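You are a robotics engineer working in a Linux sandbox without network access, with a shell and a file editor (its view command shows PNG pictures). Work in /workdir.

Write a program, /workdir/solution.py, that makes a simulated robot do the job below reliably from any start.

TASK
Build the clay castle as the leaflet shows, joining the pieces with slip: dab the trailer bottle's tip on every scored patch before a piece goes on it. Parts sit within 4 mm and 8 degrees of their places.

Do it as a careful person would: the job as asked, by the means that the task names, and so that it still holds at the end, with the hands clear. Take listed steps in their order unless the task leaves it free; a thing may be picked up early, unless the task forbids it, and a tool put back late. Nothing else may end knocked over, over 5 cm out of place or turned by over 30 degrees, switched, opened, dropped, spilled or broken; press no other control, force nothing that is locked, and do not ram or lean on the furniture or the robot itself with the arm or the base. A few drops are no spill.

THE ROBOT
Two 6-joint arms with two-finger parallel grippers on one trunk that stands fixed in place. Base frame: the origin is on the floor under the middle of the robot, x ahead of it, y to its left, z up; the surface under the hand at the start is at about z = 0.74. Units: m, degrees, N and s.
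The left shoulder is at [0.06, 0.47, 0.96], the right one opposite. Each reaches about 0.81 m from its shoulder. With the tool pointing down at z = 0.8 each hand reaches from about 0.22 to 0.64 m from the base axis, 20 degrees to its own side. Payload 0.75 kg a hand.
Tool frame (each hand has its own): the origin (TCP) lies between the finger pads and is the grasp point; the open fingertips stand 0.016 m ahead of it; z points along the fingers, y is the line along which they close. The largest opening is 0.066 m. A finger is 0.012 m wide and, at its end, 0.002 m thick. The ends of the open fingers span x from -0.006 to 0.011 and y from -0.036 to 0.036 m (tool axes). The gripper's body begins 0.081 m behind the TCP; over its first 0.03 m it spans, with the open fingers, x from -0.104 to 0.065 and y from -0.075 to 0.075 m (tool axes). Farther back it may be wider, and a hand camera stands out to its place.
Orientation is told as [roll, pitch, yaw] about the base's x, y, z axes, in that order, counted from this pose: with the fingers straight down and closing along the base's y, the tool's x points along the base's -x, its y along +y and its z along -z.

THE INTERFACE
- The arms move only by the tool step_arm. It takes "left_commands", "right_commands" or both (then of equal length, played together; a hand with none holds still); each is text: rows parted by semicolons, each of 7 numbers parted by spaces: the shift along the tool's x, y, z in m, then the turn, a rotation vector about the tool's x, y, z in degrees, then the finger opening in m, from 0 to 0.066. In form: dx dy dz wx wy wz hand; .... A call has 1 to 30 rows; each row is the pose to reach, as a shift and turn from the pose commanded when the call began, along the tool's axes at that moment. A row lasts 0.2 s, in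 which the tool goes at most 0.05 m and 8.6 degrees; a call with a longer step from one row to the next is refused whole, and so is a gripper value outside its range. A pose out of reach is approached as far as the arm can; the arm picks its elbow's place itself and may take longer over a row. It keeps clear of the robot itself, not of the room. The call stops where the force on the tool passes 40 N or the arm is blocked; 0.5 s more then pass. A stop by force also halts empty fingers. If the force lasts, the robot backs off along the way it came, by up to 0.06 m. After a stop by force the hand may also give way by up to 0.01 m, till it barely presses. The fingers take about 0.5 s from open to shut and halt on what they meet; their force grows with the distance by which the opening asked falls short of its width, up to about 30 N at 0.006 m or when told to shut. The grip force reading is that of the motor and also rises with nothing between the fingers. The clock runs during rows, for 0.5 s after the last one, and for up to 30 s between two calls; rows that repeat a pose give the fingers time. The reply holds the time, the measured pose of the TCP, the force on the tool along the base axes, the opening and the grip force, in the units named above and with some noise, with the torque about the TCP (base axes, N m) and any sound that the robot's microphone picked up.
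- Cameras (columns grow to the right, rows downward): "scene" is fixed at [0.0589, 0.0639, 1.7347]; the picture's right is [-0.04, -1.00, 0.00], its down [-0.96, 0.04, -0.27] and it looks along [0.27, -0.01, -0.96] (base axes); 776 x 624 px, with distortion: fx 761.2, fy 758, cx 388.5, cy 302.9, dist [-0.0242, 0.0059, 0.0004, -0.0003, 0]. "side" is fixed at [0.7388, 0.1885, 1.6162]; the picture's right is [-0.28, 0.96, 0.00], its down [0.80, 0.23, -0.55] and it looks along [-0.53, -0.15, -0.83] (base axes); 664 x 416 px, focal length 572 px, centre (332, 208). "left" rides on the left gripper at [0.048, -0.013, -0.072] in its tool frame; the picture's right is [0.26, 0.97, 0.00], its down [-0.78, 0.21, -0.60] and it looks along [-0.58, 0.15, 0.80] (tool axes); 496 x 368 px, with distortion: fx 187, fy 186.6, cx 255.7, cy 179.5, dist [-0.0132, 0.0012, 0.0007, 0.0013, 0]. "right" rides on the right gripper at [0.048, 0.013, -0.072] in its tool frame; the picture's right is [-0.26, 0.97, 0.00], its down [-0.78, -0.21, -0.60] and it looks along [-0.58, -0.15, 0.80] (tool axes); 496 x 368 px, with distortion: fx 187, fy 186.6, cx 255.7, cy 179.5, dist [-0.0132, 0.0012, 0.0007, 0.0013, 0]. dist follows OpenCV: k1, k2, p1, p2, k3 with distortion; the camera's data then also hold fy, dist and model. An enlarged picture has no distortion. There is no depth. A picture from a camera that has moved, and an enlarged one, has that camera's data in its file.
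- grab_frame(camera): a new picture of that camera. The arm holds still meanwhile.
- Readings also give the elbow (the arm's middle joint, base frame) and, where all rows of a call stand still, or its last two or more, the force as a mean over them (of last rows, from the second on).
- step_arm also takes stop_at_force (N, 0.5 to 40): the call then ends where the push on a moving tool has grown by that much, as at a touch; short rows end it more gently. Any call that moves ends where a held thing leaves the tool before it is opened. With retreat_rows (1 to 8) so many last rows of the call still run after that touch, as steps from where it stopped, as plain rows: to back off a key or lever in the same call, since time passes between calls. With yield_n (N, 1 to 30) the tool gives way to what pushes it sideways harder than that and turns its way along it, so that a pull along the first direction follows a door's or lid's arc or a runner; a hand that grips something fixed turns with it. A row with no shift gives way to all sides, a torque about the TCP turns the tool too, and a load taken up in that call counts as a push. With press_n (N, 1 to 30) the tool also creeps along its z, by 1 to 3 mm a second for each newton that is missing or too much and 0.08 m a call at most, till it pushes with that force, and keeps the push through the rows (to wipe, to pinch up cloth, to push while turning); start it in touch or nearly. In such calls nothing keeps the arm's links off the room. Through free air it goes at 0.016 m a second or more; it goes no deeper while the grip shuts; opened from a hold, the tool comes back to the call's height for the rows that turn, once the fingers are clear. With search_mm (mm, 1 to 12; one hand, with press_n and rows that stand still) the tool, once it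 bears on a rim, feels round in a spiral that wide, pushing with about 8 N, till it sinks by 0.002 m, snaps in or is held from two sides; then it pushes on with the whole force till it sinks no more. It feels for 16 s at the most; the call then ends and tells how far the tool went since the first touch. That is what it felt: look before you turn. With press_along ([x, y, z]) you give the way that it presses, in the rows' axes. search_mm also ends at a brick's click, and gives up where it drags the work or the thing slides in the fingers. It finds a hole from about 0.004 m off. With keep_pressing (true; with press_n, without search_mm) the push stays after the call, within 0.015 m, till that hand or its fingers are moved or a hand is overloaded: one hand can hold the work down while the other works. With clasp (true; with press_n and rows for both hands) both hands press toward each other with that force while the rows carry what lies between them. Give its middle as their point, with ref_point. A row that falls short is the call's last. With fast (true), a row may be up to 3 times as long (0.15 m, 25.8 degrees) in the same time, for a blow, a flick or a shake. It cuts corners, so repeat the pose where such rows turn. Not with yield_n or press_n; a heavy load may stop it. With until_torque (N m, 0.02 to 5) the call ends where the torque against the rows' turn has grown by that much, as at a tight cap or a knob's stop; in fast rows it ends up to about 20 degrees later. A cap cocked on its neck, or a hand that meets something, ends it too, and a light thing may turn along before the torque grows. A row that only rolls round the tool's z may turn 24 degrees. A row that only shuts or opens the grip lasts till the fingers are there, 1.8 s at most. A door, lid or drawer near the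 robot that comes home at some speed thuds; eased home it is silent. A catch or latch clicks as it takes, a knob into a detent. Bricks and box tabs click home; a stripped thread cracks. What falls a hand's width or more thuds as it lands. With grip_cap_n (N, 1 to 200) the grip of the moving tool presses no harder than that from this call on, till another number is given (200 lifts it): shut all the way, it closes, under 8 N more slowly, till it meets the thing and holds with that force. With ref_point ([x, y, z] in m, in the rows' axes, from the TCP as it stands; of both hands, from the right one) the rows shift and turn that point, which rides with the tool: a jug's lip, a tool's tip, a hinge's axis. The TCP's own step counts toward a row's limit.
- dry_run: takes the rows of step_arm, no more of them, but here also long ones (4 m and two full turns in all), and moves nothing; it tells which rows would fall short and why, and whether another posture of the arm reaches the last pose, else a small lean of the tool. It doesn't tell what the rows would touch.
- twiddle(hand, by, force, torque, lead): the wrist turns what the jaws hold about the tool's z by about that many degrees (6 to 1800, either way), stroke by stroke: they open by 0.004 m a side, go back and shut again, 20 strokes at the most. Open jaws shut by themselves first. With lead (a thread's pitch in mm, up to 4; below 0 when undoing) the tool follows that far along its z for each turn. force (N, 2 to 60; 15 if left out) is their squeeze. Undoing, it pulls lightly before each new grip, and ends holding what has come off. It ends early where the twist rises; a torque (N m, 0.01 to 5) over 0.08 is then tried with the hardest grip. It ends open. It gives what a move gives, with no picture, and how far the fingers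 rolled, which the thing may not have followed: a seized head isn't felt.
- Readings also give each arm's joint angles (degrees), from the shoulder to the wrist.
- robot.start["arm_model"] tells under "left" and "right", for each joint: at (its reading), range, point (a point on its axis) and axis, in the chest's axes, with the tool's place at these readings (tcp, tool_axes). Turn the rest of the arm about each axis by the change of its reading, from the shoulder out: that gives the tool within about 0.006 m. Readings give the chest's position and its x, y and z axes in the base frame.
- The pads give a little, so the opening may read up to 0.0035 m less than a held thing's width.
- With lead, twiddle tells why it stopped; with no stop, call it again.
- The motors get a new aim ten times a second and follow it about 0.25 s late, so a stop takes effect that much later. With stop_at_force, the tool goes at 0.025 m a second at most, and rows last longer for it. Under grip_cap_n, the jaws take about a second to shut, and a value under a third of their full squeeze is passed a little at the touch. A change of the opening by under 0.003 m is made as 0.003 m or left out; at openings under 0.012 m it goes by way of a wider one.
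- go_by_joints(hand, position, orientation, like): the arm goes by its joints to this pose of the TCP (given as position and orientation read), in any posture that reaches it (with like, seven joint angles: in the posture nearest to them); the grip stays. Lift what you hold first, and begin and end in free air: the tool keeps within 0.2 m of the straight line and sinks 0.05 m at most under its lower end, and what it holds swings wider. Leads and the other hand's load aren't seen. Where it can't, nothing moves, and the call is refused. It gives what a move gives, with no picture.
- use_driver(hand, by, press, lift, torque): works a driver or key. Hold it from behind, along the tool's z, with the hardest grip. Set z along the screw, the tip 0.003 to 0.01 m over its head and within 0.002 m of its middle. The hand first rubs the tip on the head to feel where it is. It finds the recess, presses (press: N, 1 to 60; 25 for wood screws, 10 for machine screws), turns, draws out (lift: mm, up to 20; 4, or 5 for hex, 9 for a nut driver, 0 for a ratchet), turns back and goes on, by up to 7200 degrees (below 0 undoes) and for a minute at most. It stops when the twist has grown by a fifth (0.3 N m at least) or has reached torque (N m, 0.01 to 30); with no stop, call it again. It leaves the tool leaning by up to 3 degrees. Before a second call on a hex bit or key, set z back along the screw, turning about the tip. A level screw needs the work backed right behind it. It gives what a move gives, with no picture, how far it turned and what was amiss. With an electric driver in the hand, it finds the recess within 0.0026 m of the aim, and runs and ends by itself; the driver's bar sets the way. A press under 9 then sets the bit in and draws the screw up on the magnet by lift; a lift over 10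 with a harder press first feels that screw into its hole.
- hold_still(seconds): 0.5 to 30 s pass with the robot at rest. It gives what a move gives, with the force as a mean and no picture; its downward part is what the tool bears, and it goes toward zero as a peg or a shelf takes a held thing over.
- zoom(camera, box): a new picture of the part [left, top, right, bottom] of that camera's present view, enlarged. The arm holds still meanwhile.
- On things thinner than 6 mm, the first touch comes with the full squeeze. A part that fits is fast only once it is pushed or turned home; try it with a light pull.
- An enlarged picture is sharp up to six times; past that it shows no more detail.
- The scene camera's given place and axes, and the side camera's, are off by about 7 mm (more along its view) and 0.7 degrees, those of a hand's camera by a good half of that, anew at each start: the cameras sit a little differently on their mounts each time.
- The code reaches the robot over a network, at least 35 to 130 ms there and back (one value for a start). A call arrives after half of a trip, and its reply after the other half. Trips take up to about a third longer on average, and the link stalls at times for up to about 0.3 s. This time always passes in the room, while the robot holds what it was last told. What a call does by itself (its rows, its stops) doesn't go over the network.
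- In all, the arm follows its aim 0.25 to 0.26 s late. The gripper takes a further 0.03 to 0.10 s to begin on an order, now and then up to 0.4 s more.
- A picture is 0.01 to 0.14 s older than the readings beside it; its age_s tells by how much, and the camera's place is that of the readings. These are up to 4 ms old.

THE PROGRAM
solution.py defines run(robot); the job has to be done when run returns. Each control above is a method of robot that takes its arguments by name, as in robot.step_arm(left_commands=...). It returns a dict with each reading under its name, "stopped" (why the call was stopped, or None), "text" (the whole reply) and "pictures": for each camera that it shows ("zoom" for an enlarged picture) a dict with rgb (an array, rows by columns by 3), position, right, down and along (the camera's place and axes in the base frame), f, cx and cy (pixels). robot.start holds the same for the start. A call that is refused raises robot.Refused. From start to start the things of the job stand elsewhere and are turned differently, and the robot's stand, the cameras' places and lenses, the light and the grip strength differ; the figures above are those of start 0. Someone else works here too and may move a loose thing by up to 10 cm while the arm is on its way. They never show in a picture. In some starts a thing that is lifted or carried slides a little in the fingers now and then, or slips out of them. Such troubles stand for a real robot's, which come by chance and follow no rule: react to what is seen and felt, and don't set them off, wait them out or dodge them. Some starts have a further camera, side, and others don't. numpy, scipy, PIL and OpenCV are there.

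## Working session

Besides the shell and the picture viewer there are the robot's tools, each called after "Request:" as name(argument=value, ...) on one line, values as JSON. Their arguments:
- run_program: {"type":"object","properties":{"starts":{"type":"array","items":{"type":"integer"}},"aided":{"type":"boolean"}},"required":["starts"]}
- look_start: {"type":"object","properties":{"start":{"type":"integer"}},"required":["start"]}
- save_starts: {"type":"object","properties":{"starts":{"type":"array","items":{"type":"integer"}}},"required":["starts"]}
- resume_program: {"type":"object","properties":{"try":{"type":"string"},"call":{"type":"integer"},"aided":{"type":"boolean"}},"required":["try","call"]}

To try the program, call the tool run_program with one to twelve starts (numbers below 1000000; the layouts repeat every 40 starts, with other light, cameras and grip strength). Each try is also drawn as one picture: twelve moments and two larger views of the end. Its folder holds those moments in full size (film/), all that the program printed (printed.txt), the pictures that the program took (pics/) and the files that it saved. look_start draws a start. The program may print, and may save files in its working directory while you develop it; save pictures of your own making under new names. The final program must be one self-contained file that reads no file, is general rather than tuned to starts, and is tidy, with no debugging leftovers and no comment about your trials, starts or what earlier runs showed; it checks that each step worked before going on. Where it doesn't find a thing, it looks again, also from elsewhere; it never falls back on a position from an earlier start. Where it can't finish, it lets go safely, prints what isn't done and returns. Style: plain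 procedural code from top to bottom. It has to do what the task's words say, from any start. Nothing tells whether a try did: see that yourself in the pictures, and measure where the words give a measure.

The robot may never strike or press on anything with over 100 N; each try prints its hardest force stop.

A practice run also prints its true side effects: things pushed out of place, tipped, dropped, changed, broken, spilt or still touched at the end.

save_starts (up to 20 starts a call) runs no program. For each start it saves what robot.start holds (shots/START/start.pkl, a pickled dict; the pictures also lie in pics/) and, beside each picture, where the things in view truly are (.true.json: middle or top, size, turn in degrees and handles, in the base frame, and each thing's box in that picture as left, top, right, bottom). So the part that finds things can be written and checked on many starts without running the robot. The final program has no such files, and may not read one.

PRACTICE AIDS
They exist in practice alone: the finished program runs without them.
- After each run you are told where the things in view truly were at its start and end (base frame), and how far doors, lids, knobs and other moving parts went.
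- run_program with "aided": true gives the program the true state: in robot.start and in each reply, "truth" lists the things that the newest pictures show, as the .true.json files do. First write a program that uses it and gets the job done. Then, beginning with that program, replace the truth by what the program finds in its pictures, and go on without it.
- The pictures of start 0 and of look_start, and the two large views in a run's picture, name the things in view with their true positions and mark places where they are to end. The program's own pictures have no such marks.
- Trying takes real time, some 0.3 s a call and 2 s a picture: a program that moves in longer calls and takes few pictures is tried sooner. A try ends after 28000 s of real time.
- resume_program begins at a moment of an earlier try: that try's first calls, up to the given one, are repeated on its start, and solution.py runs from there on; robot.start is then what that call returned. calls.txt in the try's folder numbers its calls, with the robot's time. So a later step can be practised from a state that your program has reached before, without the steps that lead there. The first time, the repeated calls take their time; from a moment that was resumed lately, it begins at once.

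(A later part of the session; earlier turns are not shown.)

```bash
cd /workdir && cat dev/p8_locate.py dev/p9_route.py
```

```text
# ---------------------------------------------------------------- finding the things

IN_STAND = pose(None, (0, 0, 12 * MM))


def board_grid(xs, ys, zs):
    return apply(WORLD.board.T, np.array(list(itertools.product(xs, ys, zs))))


def plan_of(picture, tiles):
    centre = WORLD.board.T[:2, 3]
    plan = plan_view(picture.T[:3, 3], centre - [0.2, 0.42], centre + [0.32, 0.56], FINE)
    paint(plan, picture)
    whole = plan.rgb.copy()
    for tile in tiles:
        paint(plan, tile, whole)
    return plan


def scene_plan():
    """A plan of the table from enlarged scene pictures, set right by the board's outline."""
    for arm in WORLD.arms:
        park(arm)
    picture = view_of(WORLD.robot.grab_frame(camera="scene")["pictures"]["scene"])
    first = WORLD.leaflet is None
    if first:
        WORLD.board = find_board(picture)
    board = WORLD.board
    area = board_grid(np.arange(-0.5, 0.381, 0.02), np.arange(-0.14, 0.201, 0.02), [0.02])
    plan = plan_of(picture, [view_of(WORLD.robot.zoom(camera="scene", box=box)["pictures"]["zoom"])
                             for box in tile_boxes(picture, area)])
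    for share in (1, 0.5):
        match = fit(plan, [board], [freedom(None, share * spread([2, 2, 10], [0.6, 0.6, 0.5]), middle_of(board))],
                    [PLATFORM], step=5)
    if match < 0.3:
        raise Trouble("the board is not seen")
    if first:
        leaflet = WORLD.leaflet = body("leaflet", board.T @ pose(None, (0.025, 0.1535, 0)))
        fit(cropped(plan, middle_of(leaflet), 0.35, 1.5 * MM), [leaflet],
            [freedom([leaflet], spread([6, 15, 0], [0, 0, 1.5]), leaflet.T[:3, 3].copy())])
        WORLD.fixtures += [board, leaflet]
    return plan


def hand_plan(arm, along):
    """A plan of one part of the board from a hand's camera."""
    use_arm(arm)
    point = apply(WORLD.board.T, [along, 0.02, 0.01])
    go_view(arm, point, 0.28, UP)
    return plan_of(look(arm, [], point[None], 0.8), [])


def outline_kind(thing):
    return "window wall" if thing.kind in LONG_WALLS else thing.kind


def take_over(thing, found, survey):
    """A lost thing is this one that was found."""
    T = found.T
    if thing is WORLD.floor and thing.shape.height > 0.02:
        T = max(T, T @ pose(rot_z(np.pi)), key=lambda A: A[:3, 0] @ thing.T[:3, 0])
    thing.T, thing.lost, thing.rivals = T, False, found.rivals
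    thing.sure = thing.flat = found.flat and off_board(WORLD.board, middle_of(thing)) < -0.012 and (
        tilt_of(T) < 5 * DEG or thing.kind == "turret")
    if among(thing, WORLD.pieces):
        give_variants(thing)
        if thing.flat:
            weigh(survey.fine, thing, survey.things)
    elif thing is not WORLD.bottle:
        thing.sure = thing.flat = True


def locate(plan, check):
    """Search a plan for the lost things; with check, first see whether the others are still in their places."""
    survey, stand, bottle = prepare_survey(plan, WORLD.board, WORLD.leaflet), WORLD.stand, WORLD.bottle
    for thing in present():
        trial = body(thing.kind, thing.T)
        survey.things, accepted = without(present(), thing), survey.things
        judge(survey, trial, loose_spread(thing, 1.0))
        survey.things = accepted
        thing.lost = check and trial.score < 0.95 and (trial.seen > 30 or thing is not bottle)
        if not thing.lost:
            if check and thing.flat and miss_of(trial.T, thing.T)[0] > 4 * MM:
                thing.T = trial.T
            accept(survey, thing)
    bottle.lost = bottle.lost or (stand.lost and among(bottle, present()))
    lost = [t for t in without(WORLD.things, bottle) if t.lost]
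    kinds = ["bottle in stand" if t is stand and bottle.lost else outline_kind(t) for t in lost]
    for found in detect(survey, kinds) if lost else ():
        take_over(next(t for t, kind in zip(lost, kinds) if t.lost and kind == found.kind), found, survey)
    if stand.lost:
        grid = project(survey.coarse, board_grid(np.arange(-0.36, 0.4, 0.05), np.arange(-0.1, 0.16, 0.05), [0.04]))
        for found in detect(survey, ["stand"], [(pixel, 1.0) for pixel in grid]):
            take_over(stand, found, survey)
    if bottle.lost and not stand.lost:
        home = body("bottle", stand.T @ IN_STAND)
        survey.things = [t for t in survey.things if "stand" not in t.kind] + [stand]
        judge(survey, home, spread([1, 1, 2], [2, 2, 0]))
        elsewhere = detect(survey, ["bottle"]) if home.match < 0.5 else []
        if elsewhere:
            take_over(bottle, elsewhere[0], survey)
        elif home.match > 0.3:
            bottle.T, bottle.lost, bottle.flat, bottle.sure = stand.T @ IN_STAND, False, False, True
    tell_long_walls_apart()


def find_things():
    """Look over the table with the scene camera, and with the hands for what that does not show."""
    locate(scene_plan(), True)
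    left, right = WORLD.arms
    for arm, along in ((left, -0.2), (left, -0.38), (right, 0.0), (right, 0.24)):
        if any(t.lost for t in WORLD.things) and arm.held is None and not WORLD.floor.lost:
            locate(hand_plan(arm, along), False)
    for thing in WORLD.things:
        thing.missed = False


def bottle_is_home():
    return np.linalg.norm((inverse(WORLD.stand.T @ IN_STAND) @ WORLD.bottle.T)[:3, 3]) < 15 * MM


def aligned(T, piece):
    """Of the poses that have the same outline as T, the one turned least from the piece's."""
    turns = [v.turn for v in piece.variants] or [np.eye(4)]
    return max((T @ turn @ like for turn in turns for like in likes_of(piece.shape)),
               key=lambda A: np.trace(A[:3, :3].T @ piece.T[:3, :3]))


def telling_side(piece, sides_seen):
    """The direction from which a look would tell most about a piece."""
    faces = [(piece.T @ v.turn)[:3, 2] for v in piece.variants if v.odds > piece.variants[0].odds - 2.01]
    if "wall" in piece.kind:
        faces = [piece.T[:3, 1], -piece.T[:3, 1]]
    home = shoulder_of(nearest_arm(middle_of(piece))) - middle_of(piece)
    sides = [np.array([0.7 * np.cos(a), 0.7 * np.sin(a), 0.71]) for a in np.arange(16) * np.pi / 8]
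    return max(sides, key=lambda side: sum(np.clip(face @ side, 0, 0.6) for face in faces) * (not piece.known)
               + 0.5 * home @ side - 2 * sum(max(side @ seen - 0.55, 0) for seen in sides_seen))


def refute(piece):
    piece.lost = True
    WORLD.refuted.append((outline_kind(piece), middle_of(piece)))


def inspect(piece):
    """Look at a piece from several sides till two looks agree on its pose and it is clear which way up it is."""
    arm = nearest_arm(middle_of(piece))
    sides_seen, last = [], None
    while not (piece.sure and (piece.known or not piece.variants)):
        if len(sides_seen) == (3 if last is None else 6):
            if piece.sure:
                piece.known = True
                return
            refute(piece)
            raise Trouble(f"the {piece.kind} is not where it seemed to lie")
        use_arm(arm)
        arm.asked = WIDEST
        sides_seen.append(telling_side(piece, sides_seen))
        go_view(arm, middle_of(piece), 0.14 + piece.shape.radius, sides_seen[-1])
        try:
            look(arm, [piece], corners_of(piece), 0.45,
                 [] if piece.sure else [piece.T] + [aligned(T, piece) for T in piece.rivals])
        except Trouble:
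            if piece.sure:
                refute(piece)
                raise
            continue
        if last is not None and not piece.sure:
            last = aligned(last, piece)
            turned = rot_vector(last[:3, :3].T @ piece.T[:3, :3]) * [1, 1, piece.shape.turns > 0]
            piece.sure = (np.linalg.norm(apply(last, piece.shape.middle) - middle_of(piece)) < 6 * MM
                          and np.linalg.norm(turned) < 6 * DEG)
        last = piece.T


# ---------------------------------------------------------------- grasps, and routes by way of the board

# For each kind: the axis along which the fingers close, x and z of the spot that they pinch, how far their
# tips go past it (all in mm), and a cost.
PINCHES = {
    "window wall": [(1, 0, 44, 7, 0), (2, 0, 0, 7, 1)],
    "gate wall": [(1, 0, 46, 7, 0), (2, 22, 0, 7, 1)],
    "short wall": [(1, 0, 49.5, 7, 0), (0, 0, 42, 7, 0.2), (0, 0, 28, 7, 0.4)],
    "roof": [(1, 0, 4.5, 7, 0)],
    "turret": [(1, 0, 14, 7, 0), (2, 0, 0, 7, 0.2), (1, 0, 14, -2, 0.5), (2, 0, 0, -2, 0.7)],
    "spire": [(1, 0, 5, 7, 0)],
    "tower": [(1, 0, 52, 7, 0), (1, 0, 36, 7, 0.3)],
    "cone": [(1, 0, 5, 7, 0)],
    "bottle": [(1, 0, 112, 7, 0), (1, 0, 96, 7, 0.2), (1, 0, 82, 7, 0.5)],
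}
PADS = np.array([2.65, 0, 11]) * MM
CARRY_COST = 3.0


def grasps_of(kind):
    """Tool poses in the thing's frame, with the fingertips inside its outline; their widths and costs."""
    shape, found = SHAPES[kind], []
    low, high = shape.parts[0].corners.min(0), shape.parts[0].corners.max(0)
    for (axis, x, z, past, cost), sign, angle in itertools.product(PINCHES[kind], (1, -1), range(0, 360, 10)):
        closing = sign * np.eye(3)[axis]
        along = rot_about(closing * angle * DEG) @ np.eye(3)[(axis + 1) % 3]
        across = np.cross(closing, along)
        spot = np.where(closing, (low + high) / 2, np.array([x, 0, z]) * MM)
        room = np.where(along > 0, high - spot, spot - low) - 1.6 * MM - 5 * MM * np.abs(across)
        advance = min([past * MM] + [r / abs(a) for r, a in zip(room, along) if abs(a) > 0.1])
        T = pose(np.c_[across, closing, along], spot + (advance - 16 * MM) * along - PADS[0] * across)
        if (sign > 0 or axis == 2) and advance > -2.5 * MM and gap([body("palm", T)], [body(kind, np.eye(4))]) > 0:
            found.append((T, (high - low)[axis], cost + max(across[2], 0) + (7 * MM - advance) / (15 * MM)))
    return Record(**dict(zip(("T", "width", "cost"), map(np.array, zip(*found)))))


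def way_out(tool):
    """The most upward direction that keeps the open fingers on both sides of a thing."""
    way = UP - tool[2, 1] * tool[:3, 1]
    return way / np.linalg.norm(way)


def corridor(tool, opening, others, rise):
    return min(gap(hand_solids(shifted(tool, h * way_out(tool)), opening), others, 14 * MM)
               for h in np.linspace(0, rise, int(rise / 0.02) + 2))


def crowding(tool, width, others, rise):
    """A cost that grows as the open hand, on its way down, comes near other things or the ground."""
    opening = min(width + 12 * MM, WIDEST)
    near = corridor(tool, opening, others, rise)
    low = gap(hand_solids(tool, opening), [TABLE, WORLD.board], 1 * MM)
    return np.inf if near < 1.5 * MM or low < -2.5 * MM else 3 * (1 - near / (14 * MM)) ** 2 + (1 - low / MM) / 2


def roomy_opening(tool, width, others):
    """The opening that leaves most room on both sides of each finger."""
    def room(opening):
        low = gap(hand_solids(tool, opening), [TABLE, WORLD.board], 1 * MM)
        return min(corridor(tool, opening, others, 0.02), (opening - width) / 2) + 2 * low

    return max((min(width + extra * MM, WIDEST) for extra in (9, 13, 18, 24)), key=room)


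def hand_costs(arm, tools, rise):
    """The discomfort of many tool poses and of those above them; infinite where the palm would meet the board."""
    cost = np.full(tools.shape[:-2], np.inf)
    chosen = (tools[..., 2, 2] < -0.45) & (np.abs(tools[..., 2, 1]) < 0.65)
    some = tools[chosen]
    clear = (some[:, 2, :3] @ SHAPES["palm"].corners.T).min(1) + some[:, 2, 3] - BOARD_Z
    low = discomfort(arm, some) + 6 * some[:, 2, 1] ** 2
    low += np.where(clear < -3 * MM, np.inf, np.maximum(1 - clear / (15 * MM), 0))
    some[:, 2, 3] += np.broadcast_to(rise, cost.shape)[chosen] + 12 * MM
    cost[chosen] = np.maximum(low, discomfort(arm, some))
    return cost


def cheapest(cost, extra):
    """The index of the least cost and that cost; the part extra(index) is worked out only for the likely ones."""
    checked = np.zeros(len(cost), bool)
    while cost.min(initial=np.inf) < np.inf and not checked[cost.argmin()]:
        i = cost.argmin()
        cost[i], checked[i] = cost[i] + extra(i), True
    return (cost.argmin(), cost.min()) if len(cost) else (0, np.inf)


def free_places(piece, others, lying):
    """Poses in which a piece could rest on free parts of the board, with a cost for each."""
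    board, shape, cell, corner = WORLD.board, piece.shape, 2 * MM, np.array([-0.4, -0.2])
    taken = np.zeros((200, 400), np.uint8)
    for thing in others:
        for part in thing.shape.parts:
            outline = ((apply(inverse(board.T) @ thing.T, part.corners)[:, :2] - corner) / cell).astype(np.int32)
            cv2.fillConvexPoly(taken, cv2.convexHull(outline), 1)
            cv2.polylines(taken, [cv2.convexHull(outline)], True, 1, 1 + 12 * among(thing, [WORLD.floor, WORLD.stand]))
    room = cv2.distanceTransform(1 - taken, cv2.DIST_L2, 5) * cell
    spots = np.array(list(itertools.product(np.arange(-0.3, 0.301, 0.01), np.arange(-0.1, 0.101, 0.01))))
    zones = np.floor(spots[:, 0] / 0.0751) * 2 + (spots[:, 1] > 0)
    poses, costs = [], []
    for R in [np.eye(3)] + (lying_faces(piece.kind) if lying else []):
        upright = R[2, 2] > 0.9
        for yaw in np.arange(0, 360 / (shape.turns or 360), 15) if upright else np.arange(0, 360, 30):
            turn = rot_z(yaw * DEG) @ R
            dots = (shape.parts[0].dots - shape.middle) @ turn.T
            foot = spots[:, None] + dots[:, :2]
            column, row = ((foot - corner) / cell).astype(int).transpose(2, 0, 1)
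            inland = (board.shape.corners.max(0)[:2] - np.abs(foot)).min((1, 2))
            spare = np.minimum(room[row, column].min(1), 4 * (inland - 4 * MM))
            for zone in np.unique(zones):
                i = np.argmax(np.where(zones == zone, spare, -1))
                if spare[i] > 12 * MM:
                    middle = np.r_[spots[i], BOARD_Z - TABLE_Z - ((shape.corners - shape.middle) @ turn[2]).min()]
                    poses.append(board.T @ pose(turn, middle - turn @ shape.middle))
                    costs.append(2 * max(1 - spare[i] / 0.05, 0) + 0.7 * (not upright))
    return np.array(poses).reshape(-1, 4, 4), np.array(costs)


def cheapest_chain(least):
    """least[state, arm, grasp] is the cost of holding so in state 0 (start), 1 (goal) or on the board.
    Gives the total and the carries as (from, to, arm, grasp)."""
    to_go, from_place = [least[1]], []
    for _ in range(3 if len(least) > 2 else 0):
        from_place.append((least[2:] + to_go[-1]).min((1, 2)) + CARRY_COST)
        to_go.append((least[2:] + from_place[-1][:, None, None]).min(0))
    totals = [(least[0] + cost).min() for cost in to_go]
    state, carries = 0, []
    for remaining in range(int(np.argmin(totals)), -1, -1):
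        arm, grasp = np.unravel_index(np.argmin(least[state] + to_go[remaining]), least.shape[1:])
        target = 2 + np.argmin(least[2:, arm, grasp] + from_place[remaining - 1]) if remaining else 1
        carries.append((state, target, arm, grasp))
        state = target
    return min(totals), carries


def askew(tools, angle):
    """Tool poses turned about the upright line through their pads: the closing fingers then turn the thing."""
    turned = pose(rot_z(angle)) @ tools
    turned[..., :3, 3] = tools[..., :3, 3] + (tools[..., :3, :3] - turned[..., :3, :3]) @ PADS
    return turned


def chain_through(piece, goals, goal_costs, places, place_costs, rise, others):
    """The first carry of the cheapest chain from where the piece is, by way of these places, to one of the goals."""
    grasps, likes = grasps_of(piece.kind), likes_of(piece.shape)
    skews = np.array([0] if piece.flat and not piece.shape.turns else [0, -14, 14, -27, 27]) * DEG
    poses = np.concatenate([[piece.T] * len(skews), goals, places])
    tools = (poses[:, None] @ likes)[:, :, None] @ grasps.T
    tools[:len(skews)] = [askew(tools[0], skew) for skew in skews]
    states = np.r_[[0] * len(skews), [1] * len(goals), 2 + np.arange(len(places))]
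    extras = np.r_[np.abs(skews) / (6 * DEG), goal_costs, np.asarray(place_costs) / 2]
    spans = np.r_[0.032 * np.abs(np.sin(skews)), np.zeros(len(poses) - len(skews))]
    tools = tools.reshape(-1, len(grasps.T), 4, 4)
    states, extras, spans = (np.repeat(a, len(likes)) for a in (states.astype(int), extras, spans))
    rises, first = np.where(states == 1, rise, 0.04), np.searchsorted(states, np.arange(states[-1] + 2))
    cost = np.stack([hand_costs(arm, tools, rises[:, None]) + grasps.cost / 2 + extras[:, None]
                     for arm in WORLD.arms], 1)
    least, checked = np.minimum.reduceat(cost, first[:-1]), set()

    def best_in(state, arm, grasp):
        return first[state] + cost[first[state]:first[state + 1], arm, grasp].argmin()

    for _ in range(1500):
        total, carries = cheapest_chain(least)
        if total == np.inf:
            break
        holds = {(best_in(state, arm, grasp), grasp) for *ends, arm, grasp in carries for state in ends} - checked
        if not holds:
            _, end, arm, grasp = carries[0]
            start = best_in(0, arm, grasp)
            return Record(arm=WORLD.arms[arm], grasp=inverse(piece.T) @ tools[start, grasp], width=grasps.width[grasp],
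                          span=grasps.width[grasp] + spans[start], cost=total, last=end == 1,
                          place=poses[best_in(end, arm, grasp) // len(likes)])
        for i, grasp in holds:
            cost[i, :, grasp] += crowding(tools[i, grasp], grasps.width[grasp] + spans[i], others, rises[i])
            least[states[i], :, grasp] = cost[first[states[i]]:first[states[i] + 1], :, grasp].min(0)
        checked |= holds
    return None


def route(piece, goals, goal_costs, rise, near):
    """The first carry of the cheapest way to one of the goals, past the near things: straight there, or by new
    grasps on the board. None if there is no way."""
    others = near + [WORLD.leaflet, PLATFORM]
    carry = chain_through(piece, goals, goal_costs, np.zeros((0, 4, 4)), [], rise, others)
    if piece is not WORLD.bottle and (carry is None or carry.cost > CARRY_COST + 1.5):
        places, costs = free_places(piece, near, tilt_of(piece.T) > 40 * DEG)
        carry = chain_through(piece, goals, goal_costs, places, costs, rise, others) or carry
    return carry


def best_place(arm, poses, rise, extras=0.0):
    """The index of the pose that the held thing can best be set down in."""
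    others = present() + [WORLD.leaflet, PLATFORM]
    tools = poses @ inverse(arm.grip)
    cost = hand_costs(arm, tools, rise) + extras + 0.15 * np.nan_to_num(np.abs(joints_for(arm, tools) - arm.q).max(1))
    best, total = cheapest(cost, lambda i: crowding(tools[i], arm.width, others, rise))
    if total == np.inf:
        raise Trouble(f"the {arm.held.kind} cannot be set down there as it is held")
    return best
```

```bash
cd /workdir && cat dev/pa_build.py
```

```text
# ---------------------------------------------------------------- picking up and setting down

def clearing_height(piece, tool):
    """How far the fingers must rise from this grasp to be well over the piece."""
    return corners_of(piece)[:, 2].max() - apply(tool, [0, 0, 16 * MM])[2] + 20 * MM


def closed_grip(piece, tool):
    """How a piece sits once the fingers have closed on it from this pose: centred, and flat against the pads."""
    seen = inverse(piece.T) @ tool
    closing, pads = seen[:3, 1], apply(seen, PADS)
    square = closing * (np.abs(closing) == np.abs(closing).max() if piece.shape.turns else np.array([1, 1, 0]))
    square /= np.linalg.norm(square)
    slide = square * (square @ (piece.shape.middle - pads))
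    return inverse(twisted(seen, np.r_[slide, rot_vector(rot_between(closing, square))], pads))


def close_on(arm, piece, width):
    set_fingers(arm, 0)
    if not -5 * MM < arm.opening - width < 3 * MM:
        set_fingers(arm, max(width, arm.opening) + 14 * MM)
        piece.lost = True
        raise Trouble(f"the fingers did not close on the {piece.kind}")
    arm.held, arm.width = piece, width
    arm.grip = arm.first_grip = closed_grip(piece, tool_at(arm))


def pick(piece, carry):
    """Look at the piece from just above, come down around it, close and lift."""
    arm, grasp = carry.arm, carry.grasp
    for thing in present():
        if thing.missed:
            raise Trouble(f"the {thing.kind} seems to have moved")
    use_arm(arm)
    arm.asked = roomy_opening(piece.T @ grasp, carry.span, without(present(), piece) + [WORLD.leaflet, PLATFORM])
    way = way_out(piece.T @ grasp)
    above = min(clearing_height(piece, piece.T @ grasp), 0.06) * way
    variant = piece.variants[:1]
    for _ in range(3):
        approach(arm, shifted(piece.T @ grasp, above))
        look(arm, [piece], corners_of(piece))
        if variant and variant[0] is not piece.variants[0]:
            raise Trouble(f"the {piece.kind} lies another way up than it seemed")
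        distance, angle = miss_of(tool_at(arm), shifted(piece.T @ grasp, above))
        if distance < 4 * MM and angle < 5 * DEG:
            break
    for attempt in range(3):
        settle(arm, joints_for(arm, piece.T @ grasp), way=way)
        miss = tool_at(arm)[:3, 3] - (piece.T @ grasp)[:3, 3]
        if miss @ way > 7 * MM or attempt == 2 and np.linalg.norm(miss) > 4 * MM:
            raise Trouble(f"the fingers did not get around the {piece.kind}")
        if np.linalg.norm(miss - (miss @ way) * way) < 1.3 * MM and abs(miss @ way) < 1.6 * MM:
            break
    close_on(arm, piece, carry.width)
    back_off(arm, (0.085 if piece is WORLD.bottle else 0.03) * way)


def touch_down(arm, tool, before=()):
    """Lower the tool to this pose and on, till what it holds bears lightly. Gives the height where it touched."""
    for depth in np.array([2.5, 4.7, 7.0, 9.5]) * MM:
        short = settle(arm, joints_for(arm, shifted(tool, -depth * UP)), before, touch=True)
        if short > 1.3 * MM:
            return short - depth
        before = ()
    raise Trouble(f"the {arm.held.kind} met nothing where it should")


def release(arm, place):
    """Stop pressing, open the fingers, and leave the piece level on its place."""
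    piece = arm.held
    send(arm, [links(arm, arm.q - expected_lag(arm, arm.q, 0.3 * arm.way))[2]])
    tool = tool_at(arm)
    T = tool @ arm.grip
    piece.T = pose(rot_between(T[:3, :3] @ place[2, :3], UP) @ T[:3, :3], [*T[:2, 3], place[2, 3]])
    piece.flat, piece.sure, piece.rivals = piece is not WORLD.bottle, True, []
    arm.held = None
    set_fingers(arm, roomy_opening(tool, arm.width, without(present(), piece) + [WORLD.leaflet]))


def rise_from(arm, piece):
    tool = tool_at(arm)
    back_off(arm, min(clearing_height(piece, tool), 0.06) * way_out(tool))


def hover_over(arm, anchor, places, rise, aside, extras=0.0):
    """Carry the held thing over the best of these places (in the anchor's frame) and look. Gives that place."""
    focus = [] if anchor is WORLD.board else [anchor]
    for _ in range(3):
        place = places[best_place(arm, anchor.T @ places, rise, extras)]
        above = rise * UP + anchor.T[:3, :3] @ aside
        approach(arm, shifted(anchor.T @ place @ inverse(arm.grip), above))
        look_at_place(arm, focus, anchor.T @ place)
        distance, angle = miss_of(tool_at(arm) @ arm.grip, shifted(anchor.T @ place, above))
        if distance < 3.5 * MM and angle < 5 * DEG:
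            break
    return place


def look_at_place(arm, focus, place):
    kind = arm.held.kind
    look(arm, focus, corners_of(body(kind, tool_at(arm) @ arm.grip), body(kind, place), *focus), 0.55)


def put_down(arm, anchor, places, rise=0.025, extras=0.0):
    """Set the held thing down on the board or in the stand."""
    piece, place = arm.held, hover_over(arm, anchor, places, rise, np.zeros(3), extras)
    tool = anchor.T @ place @ inverse(arm.grip)
    if touch_down(arm, tool, [(joints_for(arm, shifted(tool, 0.5 * rise * UP)), 3)]) > 9 * MM:
        raise Trouble(f"the {arm.held.kind} met something on its way down")
    release(arm, anchor.T @ place)
    rise_from(arm, piece)


def put_away(arm):
    """Free the hand: the bottle goes into its stand, a piece onto the board."""
    piece = arm.held
    if piece is WORLD.bottle:
        likes = likes_of(piece.shape)
        return put_down(arm, WORLD.stand, IN_STAND @ likes, 0.082, 6 * (1 - likes[:, 0, 0]) ** 0.5)
    places, extras = free_places(piece, present(), True)
    likes = likes_of(piece.shape)
    places = (inverse(WORLD.board.T) @ places[:, None] @ likes).reshape(-1, 4, 4)
    put_down(arm, WORLD.board, places, extras=3 * np.repeat(extras, len(likes)))


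def move_on_board(piece, carry):
    pick(piece, carry)
    put_down(carry.arm, WORLD.board, inverse(WORLD.board.T) @ carry.place @ likes_of(piece.shape))
    look(carry.arm, [piece], corners_of(piece))


def clear_away(points, works_without):
    """Move the loose piece away that keeps the hand from these points; works_without(pieces) tells which it is."""
    def distance(place):
        return np.linalg.norm((points - place)[:, :2], axis=1).min()

    loose = sorted((t for t in present() if among(t, WORLD.pieces)), key=lambda t: distance(middle_of(t)))
    for count, blocker in enumerate(loose[:6], 1):
        if works_without(loose[:count]):
            inspect(blocker)
            near = without(present(), blocker)
            places, costs = free_places(blocker, near, False)
            costs += [12 * max(1 - distance(T[:3, 3]) / 0.17, 0) for T in places]
            carry = route(blocker, places, costs, 0.04, near) if len(places) else None
            if carry:
                move_on_board(blocker, carry)
            return carry is not None
    return False


def bring_near(piece, goal, rise, ghosts=()):
    """Set a piece down anew, as often as needed, till one carry takes it to the goal. Gives that carry.

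    ghosts stand in for pieces that will be in the castle by then."""
    def route_without(pieces):
        return route(piece, [goal], [0], rise, without(present(), piece, *pieces) + list(ghosts))

    for _ in range(7):
        inspect(piece)
        carry = route_without([])
        if carry is None:
            if not clear_away(np.array([middle_of(piece), goal[:3, 3]]), route_without):
                break
        elif carry.last:
            return carry
        else:
            move_on_board(piece, carry)
    raise Trouble(f"no grasp takes the {piece.kind} to its place")


def join(arm, step):
    """Set the held piece on its place in the castle, look, and set it anew if it stands off."""
    piece, floor = arm.held, WORLD.floor
    place = hover_over(arm, floor, step.place @ likes_of(piece.shape), step.rise, step.aside)

    def tool_for(shift):
        return shifted(floor.T @ place @ inverse(arm.grip), shift)

    beside = joints_for(arm, tool_for(20 * MM * UP + floor.T[:3, :3] @ step.aside))
    settle(arm, joints_for(arm, tool_for(6 * MM * UP)), [(beside, 1 + int(step.rise / 0.012))])
    look_at_place(arm, [floor], floor.T @ place)
    if not stays_wet(step, -10):
        raise Trouble(f"the slip for the {piece.kind} has dried")
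    lead, step.tried = np.zeros(3), piece
    for allowed in np.array([1.5, 1.6, 1.8, 2.0, 2.4, 3.0]) * MM:
        aim = tool_for(lead)
        touch_down(arm, aim)
        lead -= 0.6 * (tool_at(arm)[:3, 3] - aim[:3, 3] + lead) * [1, 1, 0]
        if is_near(piece, tool_at(arm) @ arm.grip, floor.T @ place, allowed):
            release(arm, floor.T @ place)
            if seat_seen(arm, piece) is None or is_near(piece, piece.T, floor.T @ place, allowed + 0.3 * MM):
                rise_from(arm, piece)
                if confirm(arm, step, piece):
                    return
                settle(arm, joints_for(arm, piece.T @ inverse(arm.grip)))
            close_on(arm, piece, arm.width)
    raise Trouble(f"the {piece.kind} does not settle on its place")


def seat_seen(arm, piece):
    """Look how a piece stands on the castle; None if the picture does not tell."""
    try:
        look(arm, [piece, WORLD.floor], corners_of(piece, WORLD.floor), 0.55)
    except Trouble:
        return None
    return inverse(WORLD.floor.T) @ piece.T


def confirm(arm, step, piece):
    """Look at a piece that was set on the castle; if it stands in its place, it is part of the castle from now on."""
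    floor = WORLD.floor
    before, seat = inverse(floor.T) @ piece.T, seat_seen(arm, piece)
    if seat is None:
        raise Trouble(f"the {piece.kind} is not seen on the castle")
    if miss_of(seat, before)[0] < 2 * MM:
        seat = twisted(seat, 0.35 * twist_between(seat, before), seat[:3, 3])
    if not any(is_near(piece, seat, place, 3.8 * MM) for place in step.place @ likes_of(piece.shape)):
        return False
    step.seat, step.joined = seat, WORLD.time
    floor.shape = SHAPES["floor"] = solid(
        floor.shape.parts + [convex(apply(seat, part.corners) / MM) for part in piece.shape.parts], turns=1)
    WORLD.things, WORLD.pieces = without(WORLD.things, piece), without(WORLD.pieces, piece)
    return True


def review(step):
    """After a trouble, see whether the piece that was being set down stands in its place after all."""
    piece, goal, step.tried = step.tried, WORLD.floor.T @ step.place, None
    if piece.lost or np.linalg.norm(piece.T[:3, 3] - goal[:3, 3]) < 0.02:
        arm, last = nearest_arm(goal[:3, 3]), (piece.T, piece.lost)
        use_arm(arm)
        piece.T, piece.lost = goal, False
        go_view(arm, middle_of(piece), 0.17, UP + 0.5 * WORLD.floor.T[:3, :3] @ np.sign(step.place[:3, 3] * [1, 1, 0]))
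        if seat_seen(arm, piece) is None or not confirm(arm, step, piece):
            piece.T, piece.lost = last


def is_near(piece, T, goal, allowed):
    twist = twist_between(goal, T)
    return (np.linalg.norm(twist[:2]) < allowed and abs(twist[2]) < 4 * MM and np.linalg.norm(twist[3:5]) < 5 * DEG
            and abs(twist[5]) * (piece.shape.turns > 0) < allowed * 1.9 * DEG / MM)


# ---------------------------------------------------------------- slip

SLIP_LIFE, SETTING_TIME, CARRY_TIME = 210.0, 35.0, 30.0


def dab_spots(patch):
    x, y, z, half_x, half_y = patch
    if half_x == half_y:
        offsets = [(7 * MM * np.cos(a), 7 * MM * np.sin(a)) for a in np.array([90, 210, 330]) * DEG]
    else:
        reach = 0.75 * max(half_x, half_y)
        offsets = np.outer(np.linspace(-reach, reach, 3 if reach < 0.02 else 5), [half_x > half_y, half_x < half_y])
    return np.array([(x + dx, y + dy, z) for dx, dy in offsets])


def tip_in_view(arm, grip):
    arm.lens.T = arm.mount
    pixel = project(arm.lens, grip[:3, 3])
    return ((pixel > 8) & (pixel < arm.lens.size - 8)).all()


def dab_turn(arm, grip, spots, things):
    """How to hold the bottle at these spots: in reach, clear of the castle, its tip in view. Gives the cost too."""
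    leans = [np.eye(3)] + [rot_about(np.array([np.cos(a), np.sin(a), 0]) * tilt * DEG)
                           for tilt in (8, 16, 24, 32, 42) for a in np.arange(12) * np.pi / 6]
    turns = np.array([lean @ rot_z(yaw * DEG) for lean in leans for yaw in range(0, 360, 15)])
    bottles = np.tile(np.eye(4), (len(turns), len(spots), 1, 1))
    bottles[..., :3, :3], bottles[..., :3, 3] = turns[:, None], spots
    tools = bottles @ inverse(grip)
    cost = hand_costs(arm, tools, 0.02).max(1) + (np.arccos(turns[:, 2, 2].clip(-1, 1)) / (28 * DEG)) ** 2
    cost += 0.2 * np.nan_to_num(np.abs(joints_for(arm, tools[:, 0]) - arm.q).max(1))

    def hindrance(i):
        near = 9 * MM
        for tool, T in zip(tools[i], bottles[i]):
            near = min(gap([body("bottle but its tip", T)], things, near),
                       gap(hand_solids(tool, 0.04), things, near + 3 * MM) - 3 * MM)
            if near < 3 * MM:
                return np.inf
        unseen = hidden(apply(tools[i, 0], arm.mount[:3, 3]), spots + 3 * MM * UP, things, 1 * MM)
        return 4 * (1 - near / (9 * MM)) + 1.5 * unseen.mean()

    best, total = cheapest(cost, hindrance)
    return turns[best], total


def bottle_carry(arm, patches, left_out=()):
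    """The grasp of the bottle in its stand that serves these patches best; None if none serves the first."""
    bottle, grasps = WORLD.bottle, grasps_of("bottle")
    things = without(present(), bottle, *left_out) + [WORLD.leaflet, PLATFORM]
    slants = np.arctan2(-grasps.T[:, 2, 0], -grasps.T[:, 2, 2]) / DEG
    likings = grasps.cost + np.abs(slants - 20) / 30 + [1.5 - 1.5 * tip_in_view(arm, inverse(T)) for T in grasps.T]
    best = Record(cost=np.inf)
    for g in sorted(np.flatnonzero((slants > 15) & (slants < 55)), key=lambda g: likings[g]):
        tools = bottle.T @ likes_of(bottle.shape) @ grasps.T[g]
        like, cost = cheapest(hand_costs(arm, tools, 0.085), lambda i: crowding(tools[i], 0.04, things, 0.085))
        cost = cost / 2 + likings[g]
        for k, spots in enumerate(patches):
            if cost < best.cost:
                trouble = dab_turn(arm, inverse(grasps.T[g]), spots, things)[1]
                cost += max(trouble - 1.5, 0) if trouble < np.inf or k == 0 else 30
        if cost < best.cost:
            best = Record(arm=arm, grasp=inverse(bottle.T) @ tools[like], width=grasps.width[g], span=grasps.width[g],
                          cost=cost)
    return best if best.cost < np.inf else None


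def look_at_spots(arm, spots):
    """Look at spots of the castle and at the bottle in the hand."""
    bottle = apply(tool_at(arm) @ arm.grip, [(0, 0, 0), (0, 0, 0.13)])
    return look(arm, [WORLD.floor], np.vstack([apply(WORLD.floor.T, spots), bottle]))


def survey_spots(arm, tool, spots):
    """Look at spots of the castle from that place above this tool pose where the bottle hides the fewest."""
    points, things = apply(WORLD.floor.T, spots), present() + WORLD.fixtures
    shifts = np.array(list(itertools.product(range(-45, 46, 15), range(-45, 46, 15), (25, 50)))) * MM
    tools = np.array([shifted(tool, shift) for shift in shifts])

    def hindrance(i):
        arm.lens.T, hand = tools[i] @ arm.mount, with_load(arm, tools[i])
        eye, pixels = arm.lens.T[:3, 3], project(arm.lens, points)
        unseen = hidden(eye, points, hand, 6 * MM) | hidden(eye, points + 2 * MM * UP, things)
        unseen |= ((pixels < 10) | (pixels > arm.lens.size - 10)).any(1)
        return unseen.sum() if gap(hand, things) > 7 * MM else np.inf

    best, _ = cheapest(np.linalg.norm(shifts, axis=1) / 0.05 + 0.2 * discomfort(arm, tools), hindrance)
    goal = joints_for(arm, tools[best])
    drive(arm, way_to(arm, goal) + [(goal, 3), (goal, 1)])
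    return look_at_spots(arm, spots)


def is_bare(view, spot):
    """Whether the score lines still show on a spot of the castle; a drop of slip covers them."""
    grid = np.stack(np.meshgrid(*2 * [np.arange(-16, 17) * 0.4 * MM], [0.7 * MM]), -1)[:, :, 0]
    points, core = apply(WORLD.floor.T, spot + grid), np.s_[11:22, 11:22]
    pixels = project(view, points).astype(np.float32)
    if ((pixels[core] < 3) | (pixels[core] > view.size - 4)).any() or hidden(
            view.T[:3, 3], points[core].reshape(-1, 3), view.riders, 1.5 * MM).any():
        return False
    light = np.log(cv2.remap(view.rgb, pixels, None, cv2.INTER_CUBIC).mean(2).astype(np.float32) + 10)
    lines = cv2.morphologyEx(cv2.GaussianBlur(light, (0, 0), 0.7), cv2.MORPH_BLACKHAT, np.ones((7, 7), np.uint8))
    return cv2.GaussianBlur(lines, (0, 0), 3.0)[core].min() > 0.06


def dab_patch(arm, spots):
    """Touch these spots of the castle with the bottle's tip till each shows a drop. False if the grip won't do."""
    floor = WORLD.floor
    R, cost = dab_turn(arm, arm.grip, apply(floor.T, spots), present() + [WORLD.leaflet, PLATFORM])
    if cost == np.inf:
        return False

    def tool_for(spot, height):
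        return pose(R, apply(floor.T, spot) + height * UP) @ inverse(arm.grip)

    survey_spots(arm, tool_for(spots[0], 0), spots[:1])
    for attempt in range(3):
        approach(arm, tool_for(spots[0], 8 * MM))
        if tip_in_view(arm, arm.grip):
            look_at_spots(arm, spots)
        touched, before = -attempt * MM, ()
        for spot in spots:
            touched += 0.7 * touch_down(arm, tool_for(spot, touched), before)
            if touched > 6 * MM:
                raise Trouble("the bottle met something on its way down")
            before = [(joints_for(arm, shifted(tool_at(arm), 9 * MM * UP)), 2)]
        back_off(arm, 15 * MM * UP)
        view = survey_spots(arm, tool_for(spots[-1], 0), spots)
        spots = np.array([spot for spot in spots if is_bare(view, spot)])
        if len(spots) <= attempt // 2:
            return True
    raise Trouble("no slip comes onto a patch")


def dab(patches):
    """Take the bottle, dab these patches, and put it back; with a new grasp where one does not serve for all."""
    bottle, arm = WORLD.bottle, WORLD.arms[1]
    if not bottle_is_home():
        carry = bring_near(bottle, WORLD.stand.T @ IN_STAND, 0.082)
        pick(bottle, carry)
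        put_away(carry.arm)
    for _ in range(len(patches) + 2):
        spots = [apply(WORLD.floor.T @ patch.under.seat, patch.spots) for patch in patches]
        carry = bottle_carry(arm, spots)
        if carry is None:
            if not clear_away(np.array([spots[0][0], middle_of(bottle)]), lambda out: bottle_carry(arm, spots[:1], out)):
                break
            continue
        pick(bottle, carry)
        while patches:
            wait_till(patches[0].under.joined + SETTING_TIME - 10)
            began = WORLD.time
            if not dab_patch(arm, apply(patches[0].under.seat, patches[0].spots)):
                break
            patches.pop(0).dabbed = began + 8
        put_away(arm)
        if not patches:
            return
    raise Trouble("the bottle cannot be brought to a patch")


def wait_till(time):
    while WORLD.time < time:
        take_readings(WORLD.robot.hold_still(seconds=float(np.clip(time - WORLD.time, 0.5, 30))))


# ---------------------------------------------------------------- the job

def leaflet_steps():
    """The steps in the leaflet's order, in rounds that are dabbed together."""
    def step(kind, place, patches, rise=25, aside=(0, 0), yaw=0):
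        patches = [Record(under=under, spots=dab_spots(SHAPES[under.kind].scored[i]), dabbed=-np.inf)
                   for under, i in patches]
        return Record(kind=kind, place=pose(rot_z(yaw * DEG), np.array(place) * MM), patches=patches, rise=rise * MM,
                      aside=np.r_[aside, 0] * MM, tried=None, seat=None, joined=None)

    floor = Record(kind="floor", seat=np.eye(4), joined=-np.inf)
    back = step("window wall", (0, 22.7, 10), [(floor, 0)])
    sides = [step("short wall", (37 * x, 0, 10), [(floor, i)], 68, (0, -4), 90) for x, i in ((-1, 1), (1, 2))]
    front = step("gate wall", (0, -22.7, 10), [(floor, 3), (floor, 4)], 68, (0, -4))
    roof = step("roof", (0, 0, 65.3), [(back, 0), (front, 0)])
    turret = step("turret", (0, 0, 75.5), [(roof, 0)])
    spire = step("spire", (0, 0, 103.7), [(turret, 0)])
    towers = [step("tower", (68.3 * x, 0, 10), [(floor, i)], 75, (4 * x, 0)) for x, i in ((-1, 5), (1, 6))]
    cones = [step("cone", (68.3 * x, 0, 80.2), [(tower, 0)], 25, (2 * x, 0)) for x, tower in zip((-1, 1), towers)]
    return [[back, *sides, front], [roof], [turret], [spire, *towers], cones]


def stays_wet(step, seconds):
    return all(WORLD.time + seconds - patch.dabbed < SLIP_LIFE for patch in step.patches)


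def build_round(steps):
    """Lay the round's pieces ready, dab their patches, and join as many as the slip stays wet for."""
    if steps[0].tried is not None:
        return review(steps[0])
    for piece in WORLD.pieces:
        if not piece.lost:
            inspect(piece)
    chosen, ghosts = [], []
    for step in steps:
        goal = WORLD.floor.T @ step.place
        free = [t for t in without(WORLD.pieces, *chosen) if t.kind == step.kind and not t.lost]
        if not free:
            raise Trouble(f"a {step.kind} is not found")
        chosen.append(min(free, key=lambda t: np.linalg.norm(t.T[:3, 3] - goal[:3, 3])))
        bring_near(chosen[-1], goal, step.rise, ghosts)
        ghosts.append(body(step.kind, goal))
    if not stays_wet(steps[0], CARRY_TIME):
        dab([patch for k, step in enumerate(steps) if not stays_wet(step, (k + 3) * CARRY_TIME)
             for patch in step.patches])
    for step, piece in zip(steps, chosen):
        if not stays_wet(step, CARRY_TIME):
            return
        carry = bring_near(piece, WORLD.floor.T @ step.place, step.rise)
        pick(piece, carry)
        join(carry.arm, step)


def recover():
    """After a trouble: get the hands out of the work, see where everything is, and free the hands."""
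    for arm in WORLD.arms:
        if not arm.parked:
            if arm.held is None and arm.asked == 0:
                arm.asked = 20 * MM
            back_off(arm, (0.085 if arm.held is WORLD.bottle else 0.05) * UP)
    find_things()
    for arm in WORLD.arms:
        if arm.held is not None:
            put_away(arm)
    for thing in (WORLD.floor, WORLD.stand, WORLD.bottle):
        if thing.lost:
            raise Trouble(f"the {thing.kind} is not found")


def begin(robot):
    WORLD.robot, WORLD.board, WORLD.leaflet = robot, None, None
    WORLD.arms = [new_arm(name, robot.start) for name in ("left", "right")]
    take_readings(robot.start)
    WORLD.things = [body(kind, np.eye(4)) for kind in ("floor", "stand", "bottle", *LONG_WALLS, "roof", "turret",
                                                       "spire", *2 * ["short wall", "tower", "cone"])]
    for thing in WORLD.things:
        thing.lost = True
    WORLD.floor, WORLD.stand, WORLD.bottle, *WORLD.pieces = WORLD.things
    WORLD.fixtures, WORLD.refuted = [TABLE, PLATFORM], []
    WORLD.rounds, WORLD.shaken = leaflet_steps(), True


def work(robot):
    troubles = 0
    while troubles < 20:
        try:
            if WORLD.shaken:
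                recover()
                WORLD.shaken = False
            for arm in WORLD.arms:
                if arm.looks < 3:
                    use_arm(arm)
            steps = next((steps for steps in WORLD.rounds if steps[-1].joined is None), None)
            if steps is None:
                break
            build_round([step for step in steps if step.joined is None])
        except (Trouble, robot.Refused) as trouble:
            print(f"{WORLD.time:.0f} s: {trouble}")
            troubles, WORLD.shaken = troubles + 1, True
    for arm in WORLD.arms:
        park(arm)
    wait_till(max(step.joined or 0 for steps in WORLD.rounds for step in steps) + SETTING_TIME)
    for step in itertools.chain(*WORLD.rounds):
        if step.joined is None:
            print(f"Not done: a {step.kind} is not on the castle.")


def run(robot):
    begin(robot)
    work(robot)
```

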